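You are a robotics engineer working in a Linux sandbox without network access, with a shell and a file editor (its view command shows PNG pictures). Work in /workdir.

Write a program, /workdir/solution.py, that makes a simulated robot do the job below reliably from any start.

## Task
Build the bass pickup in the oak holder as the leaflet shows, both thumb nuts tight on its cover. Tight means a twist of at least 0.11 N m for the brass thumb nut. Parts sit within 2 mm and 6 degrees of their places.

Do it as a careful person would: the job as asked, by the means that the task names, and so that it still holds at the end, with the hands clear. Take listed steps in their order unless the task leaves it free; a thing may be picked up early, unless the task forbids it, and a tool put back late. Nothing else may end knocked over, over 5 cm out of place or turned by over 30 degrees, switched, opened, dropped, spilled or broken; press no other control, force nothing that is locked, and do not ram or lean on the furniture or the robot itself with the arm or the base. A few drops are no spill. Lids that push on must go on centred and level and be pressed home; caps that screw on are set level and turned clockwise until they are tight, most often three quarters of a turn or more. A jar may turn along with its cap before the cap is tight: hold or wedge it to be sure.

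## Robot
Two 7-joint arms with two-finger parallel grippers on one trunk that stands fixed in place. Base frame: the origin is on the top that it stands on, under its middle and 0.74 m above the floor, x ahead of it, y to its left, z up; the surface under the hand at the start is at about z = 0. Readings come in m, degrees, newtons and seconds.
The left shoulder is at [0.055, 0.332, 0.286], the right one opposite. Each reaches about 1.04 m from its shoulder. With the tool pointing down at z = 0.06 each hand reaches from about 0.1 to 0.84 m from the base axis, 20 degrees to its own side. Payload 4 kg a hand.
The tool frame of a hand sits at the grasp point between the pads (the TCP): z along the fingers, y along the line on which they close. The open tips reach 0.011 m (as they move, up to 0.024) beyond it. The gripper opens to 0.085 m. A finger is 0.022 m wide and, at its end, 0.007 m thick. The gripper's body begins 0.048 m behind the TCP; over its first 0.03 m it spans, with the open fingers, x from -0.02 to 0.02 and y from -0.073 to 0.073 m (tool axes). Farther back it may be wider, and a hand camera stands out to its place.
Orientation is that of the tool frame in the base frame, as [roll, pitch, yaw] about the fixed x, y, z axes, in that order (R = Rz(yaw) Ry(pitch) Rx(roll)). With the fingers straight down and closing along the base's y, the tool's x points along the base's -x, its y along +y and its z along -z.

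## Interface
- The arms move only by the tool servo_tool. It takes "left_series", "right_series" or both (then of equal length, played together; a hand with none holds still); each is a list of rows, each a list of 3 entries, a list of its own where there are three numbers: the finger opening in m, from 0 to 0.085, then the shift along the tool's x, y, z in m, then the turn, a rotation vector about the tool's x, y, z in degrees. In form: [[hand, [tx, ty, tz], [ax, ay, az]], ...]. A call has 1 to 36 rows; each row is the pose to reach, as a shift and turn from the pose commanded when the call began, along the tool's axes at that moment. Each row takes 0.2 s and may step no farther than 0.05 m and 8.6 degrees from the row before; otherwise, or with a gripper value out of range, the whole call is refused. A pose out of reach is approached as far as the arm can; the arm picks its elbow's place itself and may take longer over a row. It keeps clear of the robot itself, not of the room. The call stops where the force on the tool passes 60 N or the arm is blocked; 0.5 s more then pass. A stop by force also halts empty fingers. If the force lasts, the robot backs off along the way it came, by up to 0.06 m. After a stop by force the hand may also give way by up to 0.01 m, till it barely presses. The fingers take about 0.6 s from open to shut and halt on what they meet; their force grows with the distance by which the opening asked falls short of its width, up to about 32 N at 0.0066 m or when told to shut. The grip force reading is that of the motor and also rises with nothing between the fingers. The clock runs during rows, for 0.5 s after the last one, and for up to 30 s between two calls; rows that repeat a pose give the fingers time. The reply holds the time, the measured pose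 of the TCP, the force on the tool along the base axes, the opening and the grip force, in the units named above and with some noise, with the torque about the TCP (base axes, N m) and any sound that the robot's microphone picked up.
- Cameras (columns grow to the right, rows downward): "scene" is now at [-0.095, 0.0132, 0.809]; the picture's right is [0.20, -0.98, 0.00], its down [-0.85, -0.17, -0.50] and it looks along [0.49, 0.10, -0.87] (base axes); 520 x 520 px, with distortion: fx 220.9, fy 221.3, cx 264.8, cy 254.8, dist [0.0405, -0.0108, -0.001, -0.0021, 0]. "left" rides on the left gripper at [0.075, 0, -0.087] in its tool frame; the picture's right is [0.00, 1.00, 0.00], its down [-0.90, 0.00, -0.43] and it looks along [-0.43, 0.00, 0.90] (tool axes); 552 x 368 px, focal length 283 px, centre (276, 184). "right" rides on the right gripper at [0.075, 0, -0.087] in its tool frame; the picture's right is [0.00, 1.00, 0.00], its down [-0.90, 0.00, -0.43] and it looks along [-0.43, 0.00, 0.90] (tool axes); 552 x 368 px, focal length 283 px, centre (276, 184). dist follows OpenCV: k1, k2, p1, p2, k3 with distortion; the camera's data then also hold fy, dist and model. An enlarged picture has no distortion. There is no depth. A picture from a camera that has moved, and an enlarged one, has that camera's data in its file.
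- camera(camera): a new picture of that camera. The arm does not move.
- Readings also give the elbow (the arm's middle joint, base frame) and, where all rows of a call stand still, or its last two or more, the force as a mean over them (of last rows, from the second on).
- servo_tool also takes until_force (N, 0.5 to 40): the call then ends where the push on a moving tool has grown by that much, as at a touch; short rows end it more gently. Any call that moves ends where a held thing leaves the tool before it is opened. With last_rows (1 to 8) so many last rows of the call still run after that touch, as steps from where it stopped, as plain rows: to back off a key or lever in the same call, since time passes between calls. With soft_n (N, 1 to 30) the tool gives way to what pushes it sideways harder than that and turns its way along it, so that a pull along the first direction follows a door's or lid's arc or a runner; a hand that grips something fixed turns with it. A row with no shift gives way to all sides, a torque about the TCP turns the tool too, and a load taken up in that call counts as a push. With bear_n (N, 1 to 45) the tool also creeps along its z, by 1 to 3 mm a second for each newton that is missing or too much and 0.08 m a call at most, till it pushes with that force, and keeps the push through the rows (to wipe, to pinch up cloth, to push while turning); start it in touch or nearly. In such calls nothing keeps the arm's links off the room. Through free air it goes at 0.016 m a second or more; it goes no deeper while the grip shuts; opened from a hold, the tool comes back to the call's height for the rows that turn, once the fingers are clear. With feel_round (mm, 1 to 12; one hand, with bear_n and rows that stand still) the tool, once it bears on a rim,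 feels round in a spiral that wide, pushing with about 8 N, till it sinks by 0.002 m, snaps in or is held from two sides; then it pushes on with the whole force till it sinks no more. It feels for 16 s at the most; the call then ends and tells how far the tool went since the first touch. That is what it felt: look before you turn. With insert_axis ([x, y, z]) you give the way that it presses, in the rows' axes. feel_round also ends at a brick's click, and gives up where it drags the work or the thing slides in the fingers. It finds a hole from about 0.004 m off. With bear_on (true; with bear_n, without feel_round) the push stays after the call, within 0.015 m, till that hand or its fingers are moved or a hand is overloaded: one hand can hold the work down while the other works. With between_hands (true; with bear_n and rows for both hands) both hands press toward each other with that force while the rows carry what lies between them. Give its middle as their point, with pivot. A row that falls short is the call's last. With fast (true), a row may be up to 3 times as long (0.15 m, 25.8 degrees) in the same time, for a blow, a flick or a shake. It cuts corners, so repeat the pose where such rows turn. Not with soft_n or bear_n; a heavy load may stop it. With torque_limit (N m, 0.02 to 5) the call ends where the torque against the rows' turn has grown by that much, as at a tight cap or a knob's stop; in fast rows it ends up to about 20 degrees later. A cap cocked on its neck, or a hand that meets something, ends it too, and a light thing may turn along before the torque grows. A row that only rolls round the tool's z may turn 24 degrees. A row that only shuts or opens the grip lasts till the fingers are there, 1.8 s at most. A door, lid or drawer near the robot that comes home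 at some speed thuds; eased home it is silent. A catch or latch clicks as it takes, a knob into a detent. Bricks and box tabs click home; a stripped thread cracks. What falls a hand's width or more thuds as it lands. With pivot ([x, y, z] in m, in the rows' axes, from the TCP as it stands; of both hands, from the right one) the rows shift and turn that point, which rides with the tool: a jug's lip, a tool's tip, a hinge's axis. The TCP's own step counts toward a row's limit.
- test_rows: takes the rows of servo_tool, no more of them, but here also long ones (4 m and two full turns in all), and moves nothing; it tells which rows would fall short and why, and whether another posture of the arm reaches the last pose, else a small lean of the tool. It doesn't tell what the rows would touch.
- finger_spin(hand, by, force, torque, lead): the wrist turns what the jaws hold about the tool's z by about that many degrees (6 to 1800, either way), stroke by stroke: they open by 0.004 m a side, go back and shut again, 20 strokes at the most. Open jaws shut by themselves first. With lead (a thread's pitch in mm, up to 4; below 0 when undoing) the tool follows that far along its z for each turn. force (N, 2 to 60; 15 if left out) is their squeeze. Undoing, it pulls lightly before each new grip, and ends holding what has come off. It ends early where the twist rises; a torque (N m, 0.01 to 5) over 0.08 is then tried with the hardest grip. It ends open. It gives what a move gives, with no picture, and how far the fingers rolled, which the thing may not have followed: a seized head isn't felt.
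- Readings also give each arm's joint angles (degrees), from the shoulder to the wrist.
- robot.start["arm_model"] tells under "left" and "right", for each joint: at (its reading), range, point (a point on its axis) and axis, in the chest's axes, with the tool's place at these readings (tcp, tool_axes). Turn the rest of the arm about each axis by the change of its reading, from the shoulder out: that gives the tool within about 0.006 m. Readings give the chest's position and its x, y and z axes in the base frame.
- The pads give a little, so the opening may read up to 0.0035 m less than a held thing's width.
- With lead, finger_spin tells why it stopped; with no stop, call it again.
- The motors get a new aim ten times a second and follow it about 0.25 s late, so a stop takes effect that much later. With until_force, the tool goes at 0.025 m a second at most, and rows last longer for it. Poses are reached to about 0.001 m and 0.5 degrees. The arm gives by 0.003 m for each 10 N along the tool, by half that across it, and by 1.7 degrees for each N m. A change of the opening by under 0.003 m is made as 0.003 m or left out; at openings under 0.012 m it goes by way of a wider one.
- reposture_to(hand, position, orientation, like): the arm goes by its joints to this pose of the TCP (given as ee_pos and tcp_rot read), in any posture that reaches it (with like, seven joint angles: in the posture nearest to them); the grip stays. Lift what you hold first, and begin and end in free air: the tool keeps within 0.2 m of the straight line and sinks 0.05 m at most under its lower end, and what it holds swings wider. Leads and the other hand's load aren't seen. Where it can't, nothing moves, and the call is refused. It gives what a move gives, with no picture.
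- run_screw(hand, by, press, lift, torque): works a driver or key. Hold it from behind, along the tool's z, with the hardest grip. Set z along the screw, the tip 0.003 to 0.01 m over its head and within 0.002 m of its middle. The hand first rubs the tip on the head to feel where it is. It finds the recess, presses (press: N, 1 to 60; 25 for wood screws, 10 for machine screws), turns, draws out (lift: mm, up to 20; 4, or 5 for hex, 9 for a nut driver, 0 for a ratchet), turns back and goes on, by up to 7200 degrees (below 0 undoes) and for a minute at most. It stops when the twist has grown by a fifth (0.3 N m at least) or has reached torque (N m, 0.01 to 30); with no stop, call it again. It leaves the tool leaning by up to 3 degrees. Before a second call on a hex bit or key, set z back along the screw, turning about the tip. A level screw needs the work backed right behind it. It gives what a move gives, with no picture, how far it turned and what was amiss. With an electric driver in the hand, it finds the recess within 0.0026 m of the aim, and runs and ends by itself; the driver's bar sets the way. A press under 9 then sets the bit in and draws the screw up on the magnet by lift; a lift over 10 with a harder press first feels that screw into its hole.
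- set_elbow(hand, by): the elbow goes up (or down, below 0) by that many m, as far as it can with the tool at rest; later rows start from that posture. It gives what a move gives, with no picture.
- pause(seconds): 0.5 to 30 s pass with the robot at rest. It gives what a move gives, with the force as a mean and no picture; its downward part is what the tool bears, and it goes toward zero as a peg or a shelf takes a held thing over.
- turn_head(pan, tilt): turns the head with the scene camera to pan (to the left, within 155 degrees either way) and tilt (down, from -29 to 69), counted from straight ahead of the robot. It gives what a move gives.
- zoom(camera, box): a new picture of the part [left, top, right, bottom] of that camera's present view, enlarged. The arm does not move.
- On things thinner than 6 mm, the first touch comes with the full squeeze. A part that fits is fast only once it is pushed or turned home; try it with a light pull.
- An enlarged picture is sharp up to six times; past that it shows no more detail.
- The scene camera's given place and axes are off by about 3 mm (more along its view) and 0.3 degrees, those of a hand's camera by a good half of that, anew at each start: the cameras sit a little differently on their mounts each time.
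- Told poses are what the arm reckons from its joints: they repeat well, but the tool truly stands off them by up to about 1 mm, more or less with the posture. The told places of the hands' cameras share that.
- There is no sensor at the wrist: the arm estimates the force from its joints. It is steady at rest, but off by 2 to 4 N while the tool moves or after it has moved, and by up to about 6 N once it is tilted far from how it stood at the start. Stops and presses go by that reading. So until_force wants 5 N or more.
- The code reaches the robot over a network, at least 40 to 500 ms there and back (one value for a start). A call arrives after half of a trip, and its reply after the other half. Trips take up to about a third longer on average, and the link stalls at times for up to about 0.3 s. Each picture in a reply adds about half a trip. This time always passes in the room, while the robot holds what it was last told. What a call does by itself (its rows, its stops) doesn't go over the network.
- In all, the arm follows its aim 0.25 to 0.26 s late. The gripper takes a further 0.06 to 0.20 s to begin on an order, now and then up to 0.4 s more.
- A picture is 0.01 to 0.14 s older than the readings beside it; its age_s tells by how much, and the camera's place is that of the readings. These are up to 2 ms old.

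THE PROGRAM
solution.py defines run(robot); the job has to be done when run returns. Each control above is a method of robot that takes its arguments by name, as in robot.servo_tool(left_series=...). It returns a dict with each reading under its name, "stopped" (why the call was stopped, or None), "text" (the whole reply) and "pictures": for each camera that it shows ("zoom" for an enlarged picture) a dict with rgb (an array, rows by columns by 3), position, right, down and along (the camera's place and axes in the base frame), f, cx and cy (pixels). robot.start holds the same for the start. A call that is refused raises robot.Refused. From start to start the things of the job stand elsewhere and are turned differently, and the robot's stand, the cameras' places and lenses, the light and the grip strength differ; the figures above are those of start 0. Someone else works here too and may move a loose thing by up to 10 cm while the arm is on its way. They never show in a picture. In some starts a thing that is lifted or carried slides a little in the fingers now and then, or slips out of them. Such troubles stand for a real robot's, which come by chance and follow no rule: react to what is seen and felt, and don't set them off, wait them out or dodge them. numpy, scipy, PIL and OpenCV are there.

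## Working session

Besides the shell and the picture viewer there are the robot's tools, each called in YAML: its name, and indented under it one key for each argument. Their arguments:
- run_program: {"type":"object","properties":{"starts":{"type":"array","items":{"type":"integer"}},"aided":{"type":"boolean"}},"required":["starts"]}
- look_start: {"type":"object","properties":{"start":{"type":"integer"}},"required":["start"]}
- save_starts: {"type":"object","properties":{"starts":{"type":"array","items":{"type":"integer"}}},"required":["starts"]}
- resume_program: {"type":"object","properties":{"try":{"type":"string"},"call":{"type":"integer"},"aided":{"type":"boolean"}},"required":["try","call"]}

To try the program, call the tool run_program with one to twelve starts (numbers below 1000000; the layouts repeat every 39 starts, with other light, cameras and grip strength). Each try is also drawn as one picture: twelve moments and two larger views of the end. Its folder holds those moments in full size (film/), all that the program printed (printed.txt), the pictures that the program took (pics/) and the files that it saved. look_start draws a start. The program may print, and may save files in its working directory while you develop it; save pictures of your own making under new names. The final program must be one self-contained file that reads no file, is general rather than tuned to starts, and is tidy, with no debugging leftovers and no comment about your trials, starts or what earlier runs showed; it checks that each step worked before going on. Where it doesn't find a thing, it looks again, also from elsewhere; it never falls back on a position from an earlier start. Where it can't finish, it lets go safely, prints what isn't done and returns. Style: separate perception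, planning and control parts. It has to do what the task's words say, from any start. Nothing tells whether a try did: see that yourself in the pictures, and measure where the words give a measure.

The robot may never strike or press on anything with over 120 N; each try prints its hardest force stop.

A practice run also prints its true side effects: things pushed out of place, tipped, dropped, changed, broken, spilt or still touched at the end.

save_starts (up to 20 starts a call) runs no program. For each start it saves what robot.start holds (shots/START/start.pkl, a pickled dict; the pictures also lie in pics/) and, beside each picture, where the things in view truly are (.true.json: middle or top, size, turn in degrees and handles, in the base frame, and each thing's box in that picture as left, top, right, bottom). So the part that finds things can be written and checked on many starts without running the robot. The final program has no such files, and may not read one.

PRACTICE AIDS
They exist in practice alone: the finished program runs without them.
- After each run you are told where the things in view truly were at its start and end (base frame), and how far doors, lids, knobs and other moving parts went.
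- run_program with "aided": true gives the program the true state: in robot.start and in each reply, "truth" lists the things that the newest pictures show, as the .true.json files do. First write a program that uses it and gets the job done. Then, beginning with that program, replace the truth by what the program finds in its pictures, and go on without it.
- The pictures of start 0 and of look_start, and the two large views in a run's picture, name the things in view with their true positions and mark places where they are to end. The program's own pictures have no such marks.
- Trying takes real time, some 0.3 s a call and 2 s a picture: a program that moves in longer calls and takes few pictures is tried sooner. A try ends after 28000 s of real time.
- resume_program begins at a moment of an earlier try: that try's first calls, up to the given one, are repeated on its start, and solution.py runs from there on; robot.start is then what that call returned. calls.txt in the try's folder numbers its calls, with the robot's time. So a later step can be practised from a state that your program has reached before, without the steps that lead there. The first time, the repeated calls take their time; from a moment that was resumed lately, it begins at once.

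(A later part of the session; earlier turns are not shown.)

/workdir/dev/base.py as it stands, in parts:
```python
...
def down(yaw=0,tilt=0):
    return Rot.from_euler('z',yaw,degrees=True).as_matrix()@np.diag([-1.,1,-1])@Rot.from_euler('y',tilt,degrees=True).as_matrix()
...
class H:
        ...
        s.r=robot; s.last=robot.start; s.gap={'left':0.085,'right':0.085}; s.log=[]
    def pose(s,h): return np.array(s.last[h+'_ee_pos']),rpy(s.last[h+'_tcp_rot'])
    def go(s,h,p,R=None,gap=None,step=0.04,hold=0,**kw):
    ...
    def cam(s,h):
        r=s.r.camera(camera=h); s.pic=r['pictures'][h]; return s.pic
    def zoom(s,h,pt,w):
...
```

View /tmp/a.png

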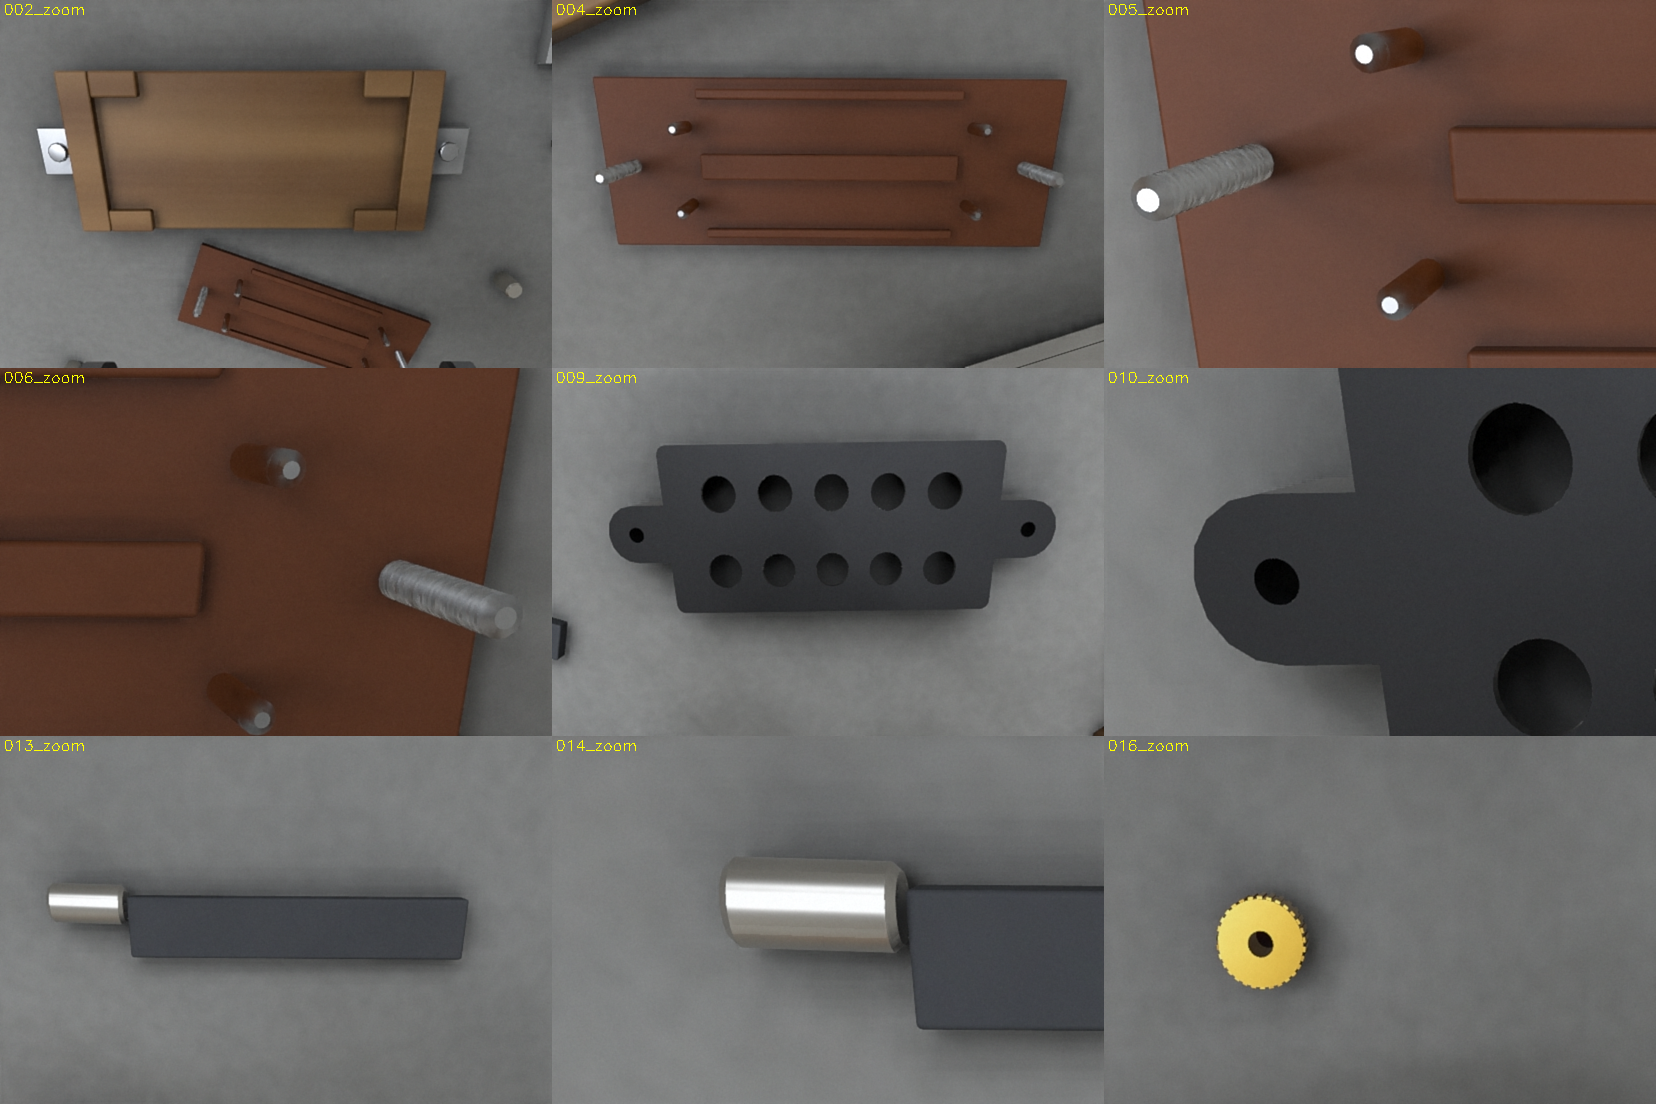

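View /tmp/b.png

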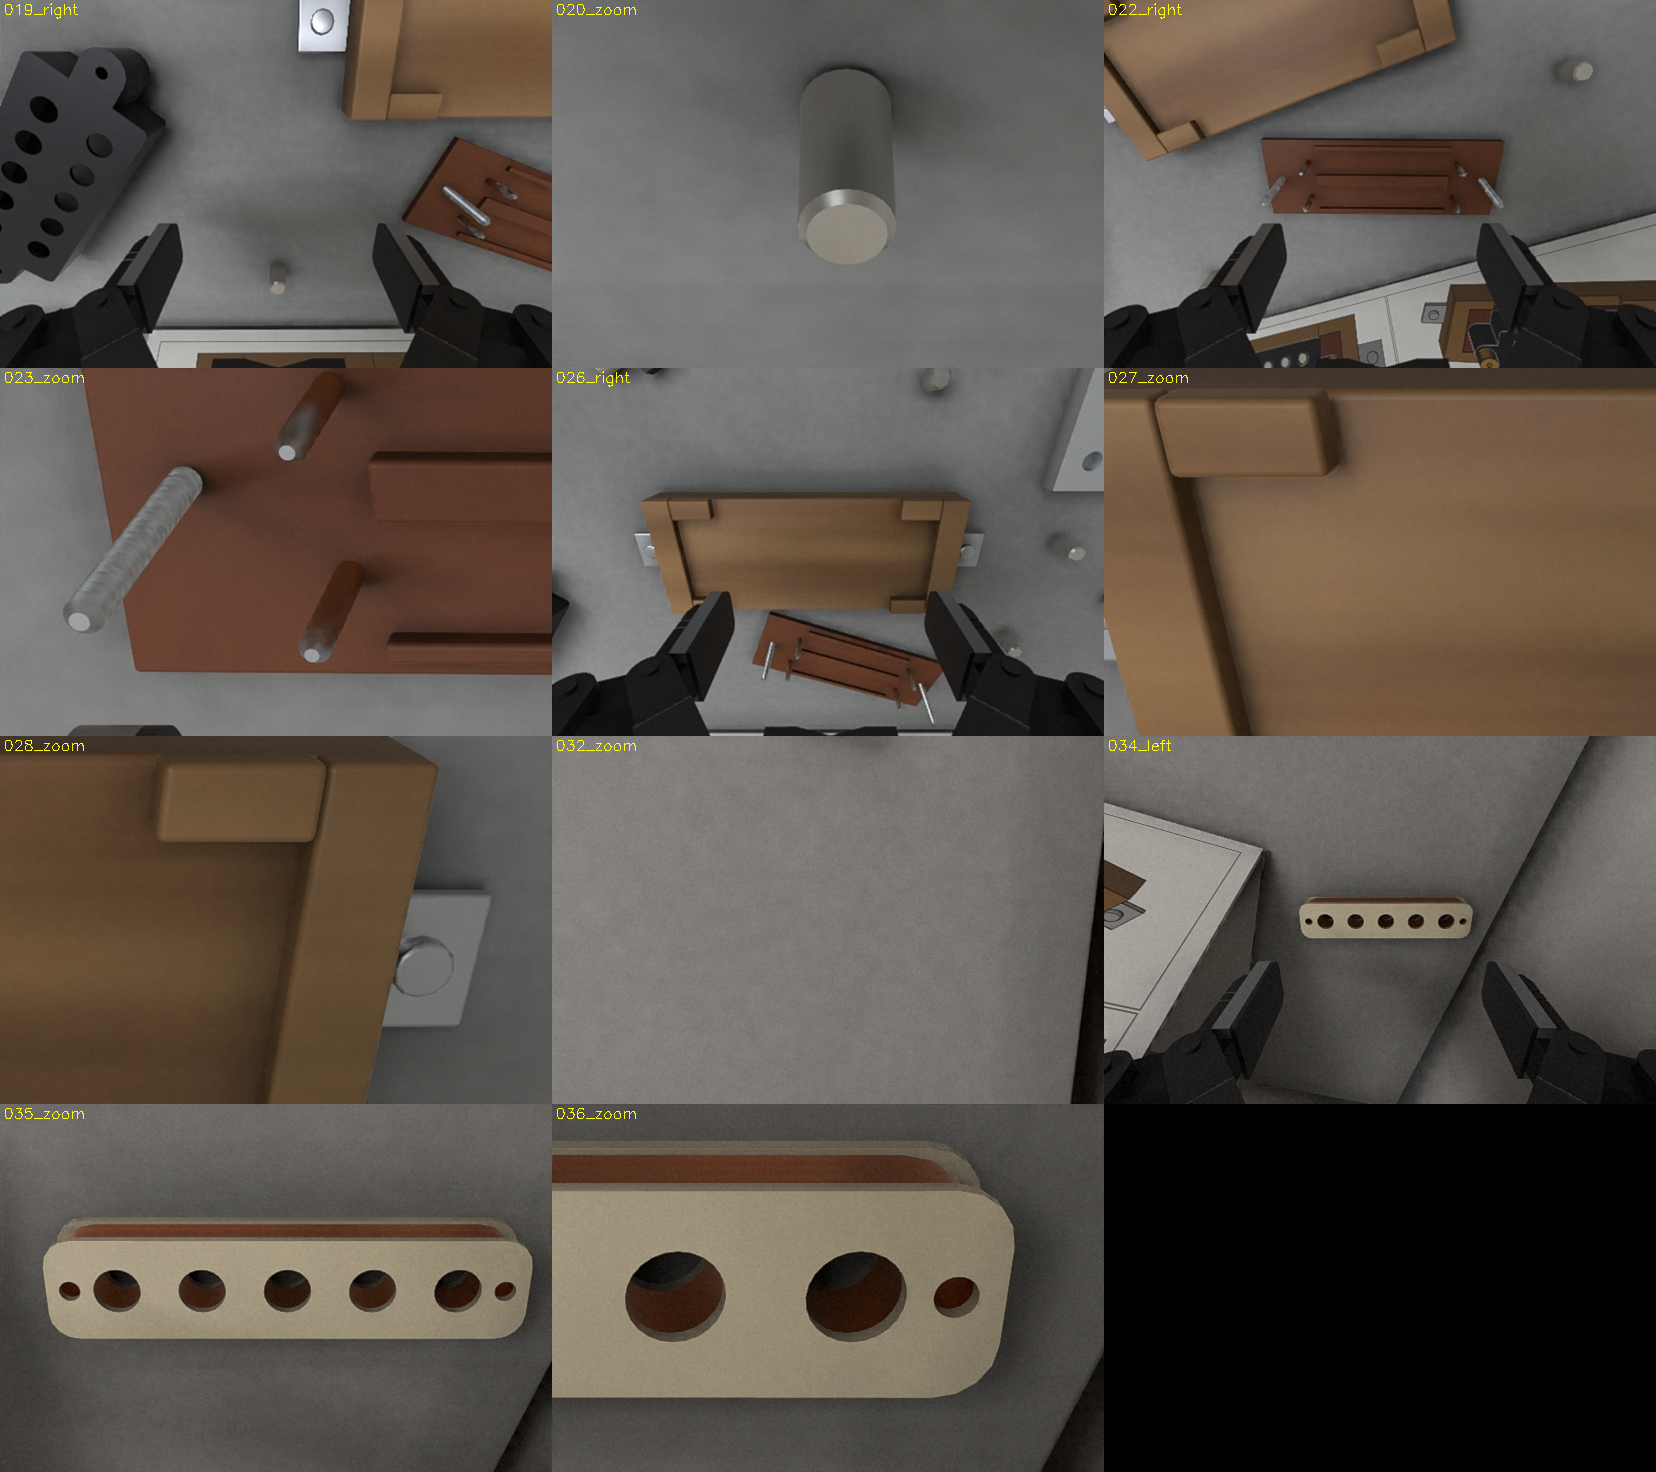

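```bash
cd /workdir; cat > /tmp/ortho.py <<'E'
import pickle,numpy as np,cv2,sys
def ortho(p,z=0,res=0.003):
    xs=np.arange(0.85,-0.15,-res); ys=np.arange(1.05,-0.55,-res)
    X,Y=np.meshgrid(xs,ys,indexing='ij'); P=np.stack([X,Y,X*0+z],-1)-p['position']
    a=P@p['right'];b=P@p['down'];c=P@p['along']; c=np.maximum(c,1e-3);x=a/c;y=b/c
    if 'dist' in p:
        k1,k2,p1,p2,k3=p['dist'];r=x*x+y*y;g=1+k1*r+k2*r*r+k3*r**3
        x,y=x*g+2*p1*x*y+p2*(r+2*x*x),y*g+p1*(r+2*y*y)+2*p2*x*y
    im=cv2.remap(p['rgb'],(p['cx']+p['f']*x-.5).astype('f4'),(p['cy']+p.get('fy',p['f'])*y-.5).astype('f4'),cv2.INTER_LINEAR)
    for y in np.arange(-0.5,1.01,0.1):
        u=int((1.05-y)/res); cv2.line(im,(u,0),(u,6),(255,255,0)); cv2.putText(im,'%.0f'%(y*10),(u-5,18),0,0.35,(255,255,0))
    for x in np.arange(-0.1,0.81,0.1):
        v=int((0.85-x)/res); cv2.line(im,(0,v),(6,v),(255,255,0)); cv2.putText(im,'%.0f'%(x*10),(8,v+3),0,0.35,(255,255,0))
    return im
ims=[]
for s in [0,2,4,8,14,17,19,20,27,28,29,34]:
    d=pickle.load(open(f'shots/{s}/start.pkl','rb'))
    im=ortho(d['pictures']['scene']); cv2.putText(im,str(s),(480,320),0,0.7,(255,255,0),2);ims.append(im)
    print(s,{k:v for k,v in d['pictures']['scene'].items() if k in('position','f','cx','cy','dist','model')},d['pictures']['scene']['rgb'].shape,d['pictures']['left']['f'],d['pictures']['right']['f'],d['pictures']['left']['rgb'].shape,d['left_joint angles'],d['chest position'])
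cv2.imwrite('/tmp/a.png',np.vstack([np.hstack(ims[r*3:r*3+3]) for r in range(4)])[...,::-1])
from scipy.spatial.transform import Rotation as Rot
for s in range(39):
    d=pickle.load(open(f'shots/{s}/start.pkl','rb'))
    o=[]
    for h in ['left','right']:
        R=Rot.from_euler('xyz',d[h+'_tcp_rot'],degrees=True).as_matrix();p=d['pictures'][h]
        o+=[np.round(R.T@(p['position']-d[h+'_ee_pos']),4),np.round(R.T@p['along'],3),p['f'],p['cx'],p['cy'],'dist' in p,d[h+'_tcp_rot']]
    print(s,*o)
E
python3 /tmp/ortho.py
```

```text
0 {'position': array([-0.095 ,  0.0132,  0.809 ]), 'f': 220.9, 'cx': 264.8, 'cy': 254.8, 'dist': array([ 0.0405, -0.0108, -0.001 , -0.0021,  0.    ]), 'model': 'radial'} (520, 520, 3) 283.2 283.2 (368, 552, 3) [-70.4, -34.6, -31.3, 117.6, -17.1, 92.8, -137.1] [0.0001, 0.0, 0.2858]
2 {'position': array([-0.0946,  0.0067,  0.8084]), 'f': 262.8, 'cx': 264.8, 'cy': 254.8, 'dist': array([ 0.0405, -0.0108, -0.001 , -0.0021,  0.    ]), 'model': 'radial'} (520, 520, 3) 283.2 283.2 (368, 552, 3) [-88.7, -23.7, -51.2, 109.9, -18.3, 85.7, -138.6] [-0.0001, 0.0, 0.2858]
4 {'position': array([-0.1028,  0.0484,  0.819 ]), 'f': 214.4, 'cx': 264.8, 'cy': 254.8, 'dist': array([ 0.0405, -0.0108, -0.001 , -0.0021,  0.    ]), 'model': 'radial'} (520, 520, 3) 283.2 283.2 (368, 552, 3) [1.2, 7.8, 32.9, 93.9, -4.3, 79.6, -147.7] [-0.0, 0.0001, 0.2858]
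8 {'position': array([-0.1077,  0.0493,  0.8152]), 'f': 238.1, 'cx': 264.8, 'cy': 254.8, 'dist': array([ 0.0405, -0.0108, -0.001 , -0.0021,  0.    ]), 'model': 'radial'} (520, 520, 3) 283.2 283.2 (368, 552, 3) [-83.4, 9.0, 7.5, 108.0, -1.2, 63.1, -88.6] [0.0001, 0.0001, 0.2857]
14 {'position': array([-0.0971,  0.0055,  0.806 ]), 'f': 251.5, 'cx': 264.8, 'cy': 254.8, 'dist': array([ 0.0405, -0.0108, -0.001 , -0.0021,  0.    ]), 'model': 'radial'} (520, 520, 3) 283.2 283.2 (368, 552, 3) [30.0, 29.1, 49.1, 86.2, -22.3, 75.0, -158.7] [0.0, -0.0, 0.286]
17 {'position': array([-0.0996, -0.0021,  0.8036]), 'f': 207.2, 'cx': 264.8, 'cy': 254.8, 'dist': array([ 0.0405, -0.0108, -0.001 , -0.0021,  0.    ]), 'model': 'radial'} (520, 520, 3) 283.2 283.2 (368, 552, 3) [40.7, 6.1, 53.6, 102.5, -5.1, 73.8, -165.9] [0.0001, 0.0, 0.2858]
19 {'position': array([-0.0918,  0.0103,  0.8117]), 'f': 208.5, 'cx': 264.8, 'cy': 254.8, 'dist': array([ 0.0405, -0.0108, -0.001 , -0.0021,  0.    ]), 'model': 'radial'} (520, 520, 3) 283.2 283.2 (368, 552, 3) [4.1, 2.1, 15.4, 100.4, -0.6, 77.5, -168.6] [0.0, -0.0001, 0.2858]
20 {'position': array([-0.1088,  0.0276,  0.8017]), 'f': 242.5, 'cx': 264.8, 'cy': 254.8, 'dist': array([ 0.0405, -0.0108, -0.001 , -0.0021,  0.    ]), 'model': 'radial'} (520, 520, 3) 283.2 283.2 (368, 552, 3) [22.4, 15.4, 55.9, 97.1, -13.2, 74.6, -144.0] [0.0, 0.0, 0.2858]
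27 {'position': array([-0.1165,  0.0493,  0.8084]), 'f': 223.5, 'cx': 264.8, 'cy': 254.8, 'dist': array([ 0.0405, -0.0108, -0.001 , -0.0021,  0.    ]), 'model': 'radial'} (520, 520, 3) 283.2 283.2 (368, 552, 3) [-70.0, 24.4, 30.1, 77.2, -12.1, 81.6, -80.4] [0.0, 0.0001, 0.286]
28 {'position': array([-0.0971,  0.003 ,  0.8058]), 'f': 204.9, 'cx': 264.8, 'cy': 254.8, 'dist': array([ 0.0405, -0.0108, -0.001 , -0.0021,  0.    ]), 'model': 'radial'} (520, 520, 3) 283.2 283.2 (368, 552, 3) [-23.2, 7.4, -41.9, 98.8, 5.1, 75.6, 160.2] [0.0, -0.0001, 0.2858]
29 {'position': array([-0.1049,  0.0331,  0.807 ]), 'f': 228.7, 'cx': 264.8, 'cy': 254.8, 'dist': array([ 0.0405, -0.0108, -0.001 , -0.0021,  0.    ]), 'model': 'radial'} (520, 520, 3) 283.2 283.2 (368, 552, 3) [-7.8, 19.5, 28.9, 88.5, -9.6, 74.5, -142.1] [0.0001, -0.0001, 0.2858]
34 {'position': array([-0.1043,  0.0057,  0.8   ]), 'f': 250.8, 'cx': 264.8, 'cy': 254.8, 'dist': array([ 0.0405, -0.0108, -0.001 , -0.0021,  0.    ]), 'model': 'radial'} (520, 520, 3) 283.2 283.2 (368, 552, 3) [-8.8, 19.5, -23.3, 94.8, 8.2, 67.3, 163.6] [-0.0, 0.0001, 0.2859]
0 [ 0.0756 -0.0006 -0.0874] [-0.43  -0.002  0.903] 283.2 276.0 184.0 False [180.0, 0.0, -179.9] [ 0.0748 -0.0003 -0.0869] [-0.431 -0.001  0.902] 283.2 276.0 184.0 False [180.0, 0.0, -179.9]
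1 [ 0.076  -0.0004 -0.0874] [-0.432  0.001  0.902] 283.2 276.0 184.0 False [-179.9, -0.1, -180.0] [ 0.075  -0.0003 -0.0869] [-0.431  0.001  0.902] 283.2 276.0 184.0 False [-180.0, 0.0, -180.0]
2 [ 0.0747 -0.0003 -0.0875] [-0.429 -0.001  0.903] 283.2 276.0 184.0 False [180.0, 0.0, -179.9] [ 0.075   0.0006 -0.0869] [-0.43  -0.001  0.903] 283.2 276.0 184.0 False [179.9, 0.1, 179.9]
3 [ 0.0751  0.0011 -0.0872] [-0.431 -0.     0.902] 283.2 276.0 184.0 False [-180.0, 0.1, 180.0] [ 0.0748 -0.0001 -0.0868] [-0.43  -0.     0.903] 283.2 276.0 184.0 False [179.9, 0.0, -180.0]
4 [ 0.0746  0.0001 -0.0871] [-0.432  0.001  0.902] 283.2 276.0 184.0 False [180.0, 0.0, -180.0] [ 0.075  -0.0001 -0.087 ] [-0.431  0.002  0.902] 283.2 276.0 184.0 False [-180.0, 0.0, -179.9]
5 [ 0.0751  0.0009 -0.0875] [-0.432 -0.002  0.902] 283.2 276.0 184.0 False [-180.0, 0.0, -179.9] [ 0.0751 -0.     -0.0867] [-0.432 -0.003  0.902] 283.2 276.0 184.0 False [179.9, 0.0, -179.9]
6 [ 0.075  -0.0005 -0.0875] [-0.432  0.     0.902] 283.2 276.0 184.0 False [-180.0, 0.1, -179.9] [ 0.0751  0.0001 -0.0871] [-0.432  0.002  0.902] 283.2 276.0 184.0 False [-180.0, 0.0, 180.0]
7 [ 0.0745 -0.0004 -0.0871] [-0.431  0.     0.902] 283.2 276.0 184.0 False [179.9, 0.1, 180.0] [ 0.0751 -0.     -0.0869] [-0.431  0.001  0.902] 283.2 276.0 184.0 False [-180.0, 0.0, 179.9]
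8 [ 0.0749 -0.0007 -0.0871] [-0.431  0.001  0.902] 283.2 276.0 184.0 False [-180.0, -0.1, -180.0] [ 0.075   0.0004 -0.0871] [-0.43   0.002  0.903] 283.2 276.0 184.0 False [-180.0, 0.0, 179.9]
9 [ 0.0748  0.0005 -0.0872] [-0.43  -0.     0.903] 283.2 276.0 184.0 False [180.0, 0.0, 179.8] [ 0.0755 -0.0001 -0.0871] [-0.431  0.001  0.902] 283.2 276.0 184.0 False [-180.0, 0.0, 179.9]
10 [ 0.0747 -0.0004 -0.0876] [-0.429  0.001  0.904] 283.2 276.0 184.0 False [-180.0, 0.0, 179.9] [ 0.0748  0.0001 -0.0871] [-0.429  0.     0.903] 283.2 276.0 184.0 False [-180.0, 0.0, 180.0]
11 [ 0.075  -0.0008 -0.0869] [-0.431 -0.001  0.903] 283.2 276.0 184.0 False [-180.0, -0.1, 180.0] [ 0.0754  0.0002 -0.087 ] [-0.43  -0.001  0.903] 283.2 276.0 184.0 False [-180.0, 0.0, -180.0]
12 [ 0.0746  0.0006 -0.0868] [-0.431  0.001  0.902] 283.2 276.0 184.0 False [-180.0, 0.1, -180.0] [ 0.0754 -0.0004 -0.0866] [-0.431  0.     0.902] 283.2 276.0 184.0 False [180.0, 0.0, -179.9]
13 [ 0.0748 -0.0009 -0.0871] [-0.431  0.001  0.902] 283.2 276.0 184.0 False [-179.9, 0.0, 180.0] [ 0.0752  0.0002 -0.0867] [-0.43   0.     0.903] 283.2 276.0 184.0 False [-180.0, 0.0, 180.0]
14 [ 0.0744  0.0001 -0.0872] [-0.43   0.     0.903] 283.2 276.0 184.0 False [-180.0, 0.0, -179.9] [ 0.0751  0.0002 -0.0868] [-0.43  -0.     0.903] 283.2 276.0 184.0 False [-180.0, 0.0, -179.9]
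15 [ 0.0753  0.0007 -0.0875] [-0.43  -0.     0.903] 283.2 276.0 184.0 False [179.9, 0.0, -179.9] [ 0.0753 -0.0003 -0.0871] [-0.429  0.     0.903] 283.2 276.0 184.0 False [180.0, 0.0, -179.9]
16 [ 0.0754 -0.0008 -0.0873] [-0.43   0.001  0.903] 283.2 276.0 184.0 False [179.9, 0.1, 179.8] [ 0.0748  0.0002 -0.0868] [-0.431 -0.     0.902] 283.2 276.0 184.0 False [-180.0, 0.0, -180.0]
17 [ 0.0742  0.0001 -0.0872] [-0.429  0.     0.903] 283.2 276.0 184.0 False [180.0, 0.1, -179.9] [ 0.0754  0.0004 -0.0869] [-0.43  -0.     0.903] 283.2 276.0 184.0 False [179.9, 0.0, 180.0]
18 [ 0.0749  0.0007 -0.0872] [-0.43  -0.001  0.903] 283.2 276.0 184.0 False [-180.0, 0.0, -180.0] [ 0.0754 -0.0002 -0.0869] [-0.431 -0.002  0.902] 283.2 276.0 184.0 False [179.8, -0.1, 179.9]
19 [ 0.0752 -0.0002 -0.0873] [-0.43   0.001  0.903] 283.2 276.0 184.0 False [-180.0, 0.0, -180.0] [ 0.0746  0.0004 -0.0869] [-0.43   0.001  0.903] 283.2 276.0 184.0 False [-180.0, 0.0, 180.0]
20 [ 0.0757  0.0003 -0.0875] [-0.431  0.001  0.903] 283.2 276.0 184.0 False [-180.0, 0.0, -180.0] [ 0.0751 -0.0001 -0.0868] [-0.431  0.     0.902] 283.2 276.0 184.0 False [-179.9, 0.0, 180.0]
21 [ 0.0752 -0.001  -0.0876] [-0.43   0.     0.903] 283.2 276.0 184.0 False [-180.0, 0.0, -179.9] [ 0.0747  0.0002 -0.0868] [-0.431  0.     0.903] 283.2 276.0 184.0 False [-180.0, 0.0, 180.0]
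22 [ 0.0745 -0.0008 -0.087 ] [-0.43   0.     0.903] 283.2 276.0 184.0 False [180.0, 0.0, -180.0] [ 0.0751  0.0004 -0.0869] [-0.428 -0.001  0.904] 283.2 276.0 184.0 False [179.9, 0.1, 180.0]
23 [ 0.0749 -0.0006 -0.0872] [-0.431  0.002  0.902] 283.2 276.0 184.0 False [180.0, -0.1, 179.8] [ 0.0751  0.0003 -0.0871] [-0.431  0.001  0.902] 283.2 276.0 184.0 False [-180.0, 0.0, -179.9]
24 [ 0.0744  0.0002 -0.0872] [-0.431 -0.     0.902] 283.2 276.0 184.0 False [-180.0, 0.0, -180.0] [ 0.0753 -0.     -0.0872] [-0.431 -0.001  0.902] 283.2 276.0 184.0 False [179.9, 0.0, -179.9]
25 [ 0.0754  0.0006 -0.0872] [-0.432  0.001  0.902] 283.2 276.0 184.0 False [-179.9, 0.0, 180.0] [ 0.0752 -0.0003 -0.0869] [-0.432  0.001  0.902] 283.2 276.0 184.0 False [-179.9, 0.0, -179.9]
26 [ 0.0749 -0.0007 -0.0872] [-0.431 -0.001  0.902] 283.2 276.0 184.0 False [180.0, 0.0, -179.9] [ 0.0748  0.0006 -0.0869] [-0.431  0.     0.902] 283.2 276.0 184.0 False [-180.0, 0.0, -180.0]
27 [ 0.0752 -0.0004 -0.0872] [-0.429 -0.     0.903] 283.2 276.0 184.0 False [-180.0, 0.0, 180.0] [ 0.0753  0.0004 -0.0872] [-0.43  -0.001  0.903] 283.2 276.0 184.0 False [179.9, 0.0, 180.0]
28 [ 0.0748 -0.0008 -0.0872] [-0.43   0.001  0.903] 283.2 276.0 184.0 False [180.0, 0.1, -179.9] [ 0.0753  0.0004 -0.0864] [-0.431  0.001  0.902] 283.2 276.0 184.0 False [-180.0, -0.1, 180.0]
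29 [ 0.0746  0.0002 -0.0874] [-0.428 -0.002  0.904] 283.2 276.0 184.0 False [180.0, 0.0, -180.0] [ 0.075   0.0002 -0.0872] [-0.429 -0.002  0.903] 283.2 276.0 184.0 False [180.0, 0.0, -180.0]
30 [ 0.075  -0.0006 -0.0874] [-0.43   0.001  0.903] 283.2 276.0 184.0 False [-180.0, -0.1, 179.9] [ 0.0751  0.0003 -0.087 ] [-0.43  -0.001  0.903] 283.2 276.0 184.0 False [179.9, 0.0, -179.9]
31 [ 0.0744 -0.0004 -0.0867] [-0.43   0.     0.903] 283.2 276.0 184.0 False [-180.0, 0.1, -180.0] [ 0.0752  0.     -0.0869] [-0.429  0.001  0.903] 283.2 276.0 184.0 False [180.0, 0.0, 180.0]
32 [ 0.0741  0.0001 -0.0874] [-0.43  -0.     0.903] 283.2 276.0 184.0 False [-180.0, 0.0, -180.0] [ 0.0752 -0.0001 -0.0869] [-0.429 -0.001  0.903] 283.2 276.0 184.0 False [-180.0, 0.0, -179.9]
33 [ 0.0747 -0.0005 -0.0872] [-0.43   0.002  0.903] 283.2 276.0 184.0 False [-180.0, 0.0, 180.0] [ 0.075   0.0004 -0.087 ] [-0.43   0.001  0.903] 283.2 276.0 184.0 False [-179.9, -0.1, -179.9]
34 [ 0.075  -0.0008 -0.0872] [-0.428 -0.001  0.904] 283.2 276.0 184.0 False [-180.0, 0.0, 180.0] [ 0.0749  0.0004 -0.0867] [-0.428 -0.001  0.904] 283.2 276.0 184.0 False [179.9, 0.1, -180.0]
35 [ 0.0743  0.0007 -0.0871] [-0.431  0.001  0.902] 283.2 276.0 184.0 False [180.0, 0.0, -179.9] [ 0.0753 -0.     -0.0868] [-0.431  0.002  0.903] 283.2 276.0 184.0 False [-180.0, 0.0, 180.0]
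36 [ 0.0741  0.     -0.0871] [-0.431  0.001  0.903] 283.2 276.0 184.0 False [180.0, 0.2, 179.7] [ 0.0751 -0.0002 -0.0869] [-0.43   0.001  0.902] 283.2 276.0 184.0 False [180.0, 0.0, 180.0]
37 [ 0.0759 -0.0005 -0.0872] [-0.431 -0.     0.902] 283.2 276.0 184.0 False [179.9, 0.0, 179.9] [ 0.0748  0.0002 -0.0869] [-0.431  0.001  0.902] 283.2 276.0 184.0 False [-180.0, 0.0, -179.9]
38 [ 0.0745 -0.0006 -0.0871] [-0.43  -0.001  0.903] 283.2 276.0 184.0 False [180.0, 0.0, 180.0] [ 0.075   0.0003 -0.0871] [-0.429 -0.001  0.903] 283.2 276.0 184.0 False [180.0, 0.0, 180.0]
```

View /tmp/a.png

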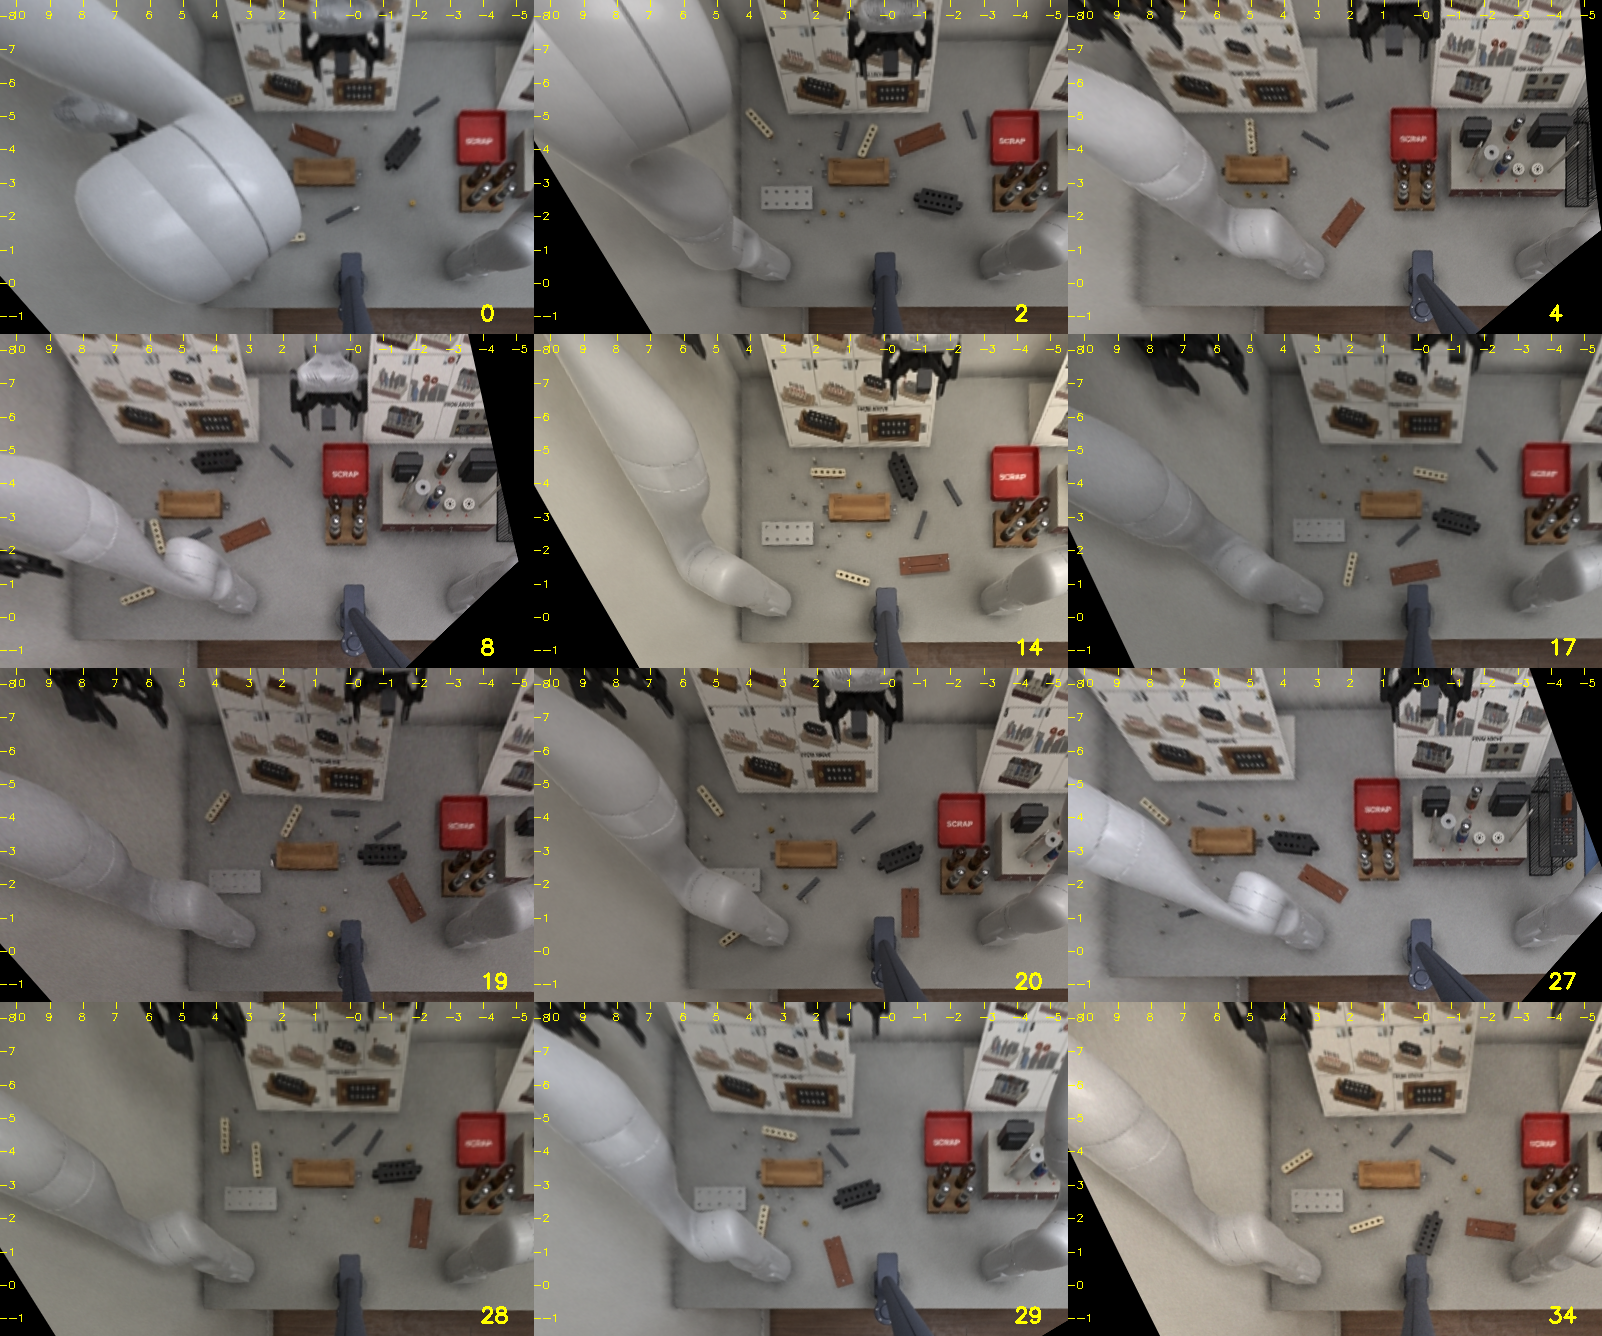

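```bash
cd /workdir; cat > dev/rec.py <<'E'


# ---- development recorder (not part of the final program) ----
import pickle as _pk, time as _tm, traceback as _tb
import cv2 as _cv
class _Rec:
    def __init__(s, robot):
        s._r = robot; s.start = robot.start; s.Refused = robot.Refused; s.n = 0
        s.f = open('rec.pkl', 'wb'); s.t0 = _tm.time(); s._put('start', {}, robot.start)
    def _put(s, name, kw, r):
        r = dict(r); pics = {}
        for k, p in r.get('pictures', {}).items():
            p = dict(p); p['rgb'] = _cv.imencode('.jpg', p['rgb'][..., ::-1], [1, 97, _cv.IMWRITE_JPEG_SAMPLING_FACTOR, _cv.IMWRITE_JPEG_SAMPLING_FACTOR_444])[1].tobytes(); pics[k] = p
        r['pictures'] = pics
        _pk.dump((s.n, name, kw, r, _tm.time() - s.t0), s.f); s.f.flush()
    def note(s, name, **kw):
        _pk.dump((s.n, 'note:' + name, kw, {'pictures': {}}, _tm.time() - s.t0), s.f); s.f.flush()
    def __getattr__(s, name):
        fn = getattr(s._r, name)
        def call(**kw):
            try:
                r = fn(**kw)
            except s.Refused as e:
                s.note('refused', call=name, why=str(e)); raise
            s.n += 1; s._put(name, kw, r)
            return r
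        return call
_run = run
def run(robot):
    global REC
    REC = _Rec(robot)
    try:
        _run(REC)
    except Exception:
        print(_tb.format_exc())
    print('real time', round(_tm.time() - REC.t0), 'cpu', round(_tm.process_time()))
E
cat > dev/load.py <<'E'
import pickle,cv2,numpy as np,glob
def load(run):
    if isinstance(run,int) or str(run).isdigit(): run=glob.glob('/workdir/runs/%03d_*'%int(run))[0]
    fn=glob.glob(run+'/**/rec.pkl',recursive=True)[0]
    out=[]
    with open(fn,'rb') as f:
        while True:
            try: out.append(pickle.load(f))
            except Exception: break
    return out
def pic(r,k=None):
    p=dict(r['pictures'][k] if k else list(r['pictures'].values())[0])
    p['rgb']=np.ascontiguousarray(cv2.imdecode(np.frombuffer(p['rgb'],np.uint8),1)[...,::-1]); return p
E
cat dev/base.py > solution.py; cat >> solution.py <<'E'
def run(robot):
    h=H(robot)
    def show(r,hand):
        h.last=r; print([l for l in r['text'].split('\n') if l.startswith((hand,'time')) or not l.startswith(('left','right','chest','head'))])
    # fingertip reach
    h.go('right',[0.3,-0.12,0.06],down(0))
    for g in [0.085,0.07,0.055,0.04,0.025,0.015,0.009,0.0]:
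        h.go('right',[0.3,-0.12,0.032],down(0),gap=g,hold=3)
        h.cam('right')
        h.go('right',[0.3,-0.12,0.005],down(0),step=0.001,until_force=6)
        show(robot.pause(seconds=0.5),'right_')
        h.go('right',[0.3,-0.12,0.035],down(0))
    h.go('right',[0.3,-0.12,0.2],down(0),gap=0.085)
    # look at the post and the other hand
    h.go('right',[0.25,-0.1,0.25],down(170-360+0)if False else down(-60),hold=1); h.cam('right')
    h.go('right',[0.25,-0.1,0.25],down(-150),hold=1); h.cam('right')
    h.go('right',[0.2,-0.1,0.25],down(-190,-25),hold=1); h.cam('right')
    h.go('right',[0.2,-0.1,0.3],down(-190,-50),hold=1); h.cam('right')
    h.go('right',[0.3,-0.1,0.3],down(-100,0),hold=1)
    h.go('right',[0.3,-0.1,0.3],down(0,0),hold=1)
    for kw in [dict(position=[0.5,0.0,0.25],orientation=[180,0,180]),
               dict(position=[0.35,0.1,0.2],orientation=[180,0,0]),
               dict(position=[0.35,0.1,0.2],orientation=[180,0,90],like=[0,40,-70,90,40,60,0]),
               dict(position=[0.35,-0.1,0.3],orientation=[180,0,90]),
               dict(position=[0.6,0.05,0.1],orientation=[180,0,180]),
               dict(position=[0.35,-0.1,0.3],orientation=[180,0,90]),]:
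        try: show(robot.reposture_to(hand='right',**kw),'right')
        except robot.Refused as e: print('refused',kw,e)
        if kw['position'][0]==0.35 and kw['position'][1]==-0.1: break
    r=robot.test_rows(left_series=[[0.085,[0,0.3,0],[0,0,0]],[0.085,[0,0,0.2],[0,0,0]],[0.085,[0.1,0,0.2],[0,0,0]],[0.085,[0.1,0,0.2],[0,0,-170]]])
    print(r)
    show(robot.set_elbow(hand='right',by=-0.1),'right')
    show(robot.set_elbow(hand='right',by=0.3),'right')
    robot.zoom(camera='scene',box=[280,130,400,250])
E
cat dev/rec.py >> solution.py
```

```text
(no output)
```

run_program:
  starts: [0]

```text
start 0: the program ran to its end; ended at 113 s after 60 calls; force stops 0; side effects: none; picture: runs/005_start0/film.png
truly, at the start (base frame, m): pickup base plate middle [0.435, 0.107, 0.019], turned -110.0 degrees; bar magnet middle [0.21, 0.035, 0.003], turned -63.0 degrees; wound coil middle [0.139, 0.186, 0.007], turned -84.0 degrees; bar magnet middle [0.535, -0.226, 0.003], turned 123.0 degrees; wound coil middle [0.541, 0.365, 0.007], turned -73.0 degrees; steel pole middle [0.353, 0.367, 0.01], turned 124.0 degrees; steel pole middle [0.229, -0.016, 0.005], turned -155.0 degrees; steel pole middle [0.407, 0.223, 0.01], turned 45.0 degrees; steel pole middle [0.224, 0.171, 0.01], turned 97.0 degrees; steel pole middle [0.469, -0.044, 0.01], turned -91.0 degrees; steel pole middle [0.394, 0.364, 0.01], turned -124.0 degrees; steel pole middle [0.329, 0.238, 0.01], turned 164.0 degrees; steel pole middle [0.239, 0.141, 0.01], turned 56.0 degrees; steel pole middle [0.173, 0.38, 0.01], turned -134.0 degrees; steel pole middle [0.373, 0.29, 0.01], turned 69.0 degrees; pickup cover middle [0.402, -0.153, 0.012], turned -40.0 degrees
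truly, at the end (base frame, m): pickup base plate middle [0.435, 0.107, 0.019], turned -110.0 degrees; bar magnet middle [0.21, 0.035, 0.003], turned -63.0 degrees; wound coil middle [0.139, 0.186, 0.007], turned -84.0 degrees; bar magnet middle [0.535, -0.226, 0.003], turned 123.0 degrees; wound coil middle [0.541, 0.365, 0.007], turned -73.0 degrees; steel pole middle [0.353, 0.367, 0.01], turned 124.0 degrees; steel pole middle [0.229, -0.016, 0.005], turned -155.0 degrees; steel pole middle [0.407, 0.223, 0.01], turned 45.0 degrees; steel pole middle [0.224, 0.171, 0.01], turned 97.0 degrees; steel pole middle [0.469, -0.044, 0.01], turned -91.0 degrees; steel pole middle [0.394, 0.364, 0.01], turned -124.0 degrees; steel pole middle [0.329, 0.238, 0.01], turned 164.0 degrees; steel pole middle [0.239, 0.141, 0.01], turned 56.0 degrees; steel pole middle [0.173, 0.38, 0.01], turned -134.0 degrees; steel pole middle [0.373, 0.29, 0.01], turned 69.0 degrees; pickup cover middle [0.402, -0.153, 0.012], turned -40.0 degrees
18.1, 102.8, 1.5, 72.2, 134.6]
['time: 86.8', 'right_ee_pos: [0.5, 0.0001, 0.2493]', 'right_tcp_rot: [-180.0, 0.1, 179.9]', 'right_force: [-0.7, -0.6, 0.2]', 'right_ft_torque: [0.19, -0.21, -0.01]', 'right_finger_gap: 0.0852', 'right_gripper_force: 0.0', 'right_joint angles: [27.0, 36.9, -18.9, 67.0, 11.5, 77.9, 135.1]', 'right_elbow: [0.286, -0.221, 0.6241]']
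['time: 96.1', 'right_ee_pos: [0.3498, 0.1002, 0.2001]', 'right_tcp_rot: [179.8, 0.0, 0.1]', 'right_force: [0.1, -0.2, 1.1]', 'right_ft_torque: [-0.32, -0.22, -0.21]', 'right_finger_gap: 0.0852', 'right_gripper_force: 0.0', 'right_joint angles: [84.0, 39.9, 50.3, 81.7, -31.0, 73.0, -31.1]', 'right_elbow: [0.096, -0.0591, 0.605]']
['time: 102.3', 'right_ee_pos: [0.35, 0.1003, 0.1998]', 'right_tcp_rot: [179.8, 0.1, 90.0]', 'right_force: [0.1, -0.1, 0.9]', 'right_ft_torque: [0.02, -0.19, -0.03]', 'right_finger_gap: 0.0852', 'right_gripper_force: 0.1', 'right_joint angles: [23.4, 51.2, -68.9, 79.1, 47.6, 81.1, -1.5]', 'right_elbow: [0.3612, -0.2101, 0.554]']
['time: 105.4', 'right_ee_pos: [0.3498, -0.0999, 0.3003]', 'right_tcp_rot: [180.0, 0.0, 90.0]', 'right_force: [-0.2, 0.6, 0.4]', 'right_ft_torque: [-0.03, 0.04, -0.19]', 'right_finger_gap: 0.0852', 'right_gripper_force: 0.1', 'right_joint angles: [9.0, 12.3, -35.9, 96.5, 7.5, 73.6, 43.6]', 'right_elbow: [0.146, -0.3231, 0.698]']
{'stopped': None, 'text': 'left hand would fall short: row 2, 3, 4 (row 2: joint 4 at its end (1 is at the shoulder); short by 0.056 m and 0.0 degrees; no clear posture reaches the last pose from here)', 'left hand would fall short': 'row 2, 3, 4 (row 2: joint 4 at its end (1 is at the shoulder); short by 0.056 m and 0.0 degrees; no clear posture reaches the last pose from here)', 'pictures': {}}
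['time: 108.7', 'right_ee_pos: [0.3496, -0.1, 0.2995]', 'right_tcp_rot: [-179.9, 0.0, 90.0]', 'right_force: [0.0, 0.4, -0.1]', 'right_ft_torque: [-0.04, 0.08, -0.01]', 'right_finger_gap: 0.0852', 'right_gripper_force: 0.0', 'right_joint angles: [-14.5, 43.6, -98.9, 95.9, 42.9, 91.8, 4.0]', 'right_elbow: [0.333, -0.414, 0.5949]']
['time: 112.6', 'right_ee_pos: [0.3497, -0.1, 0.2998]', 'right_tcp_rot: [180.0, 0.0, 90.0]', 'right_force: [0.0, 0.5, 0.4]', 'right_ft_torque: [-0.11, -0.1, 0.2]', 'right_finger_gap: 0.0852', 'right_gripper_force: 0.0', 'right_joint angles: [30.0, 9.9, -9.8, 97.2, 1.8, 73.1, 49.8]', 'right_elbow: [0.1238, -0.2989, 0.701]', 'right hand out of reach, approached as far as the arm can: row 1']
real time 33 cpu 1
```

```bash
ls /workdir/runs/*/ | tail -20
```

```text
pics
printed.txt
solution.py

/workdir/runs/004_start0/:
calls.txt
film
film.png
pics
printed.txt
solution.py

/workdir/runs/005_start0/:
calls.txt
film
film.png
pics
printed.txt
rec.pkl
solution.py
```

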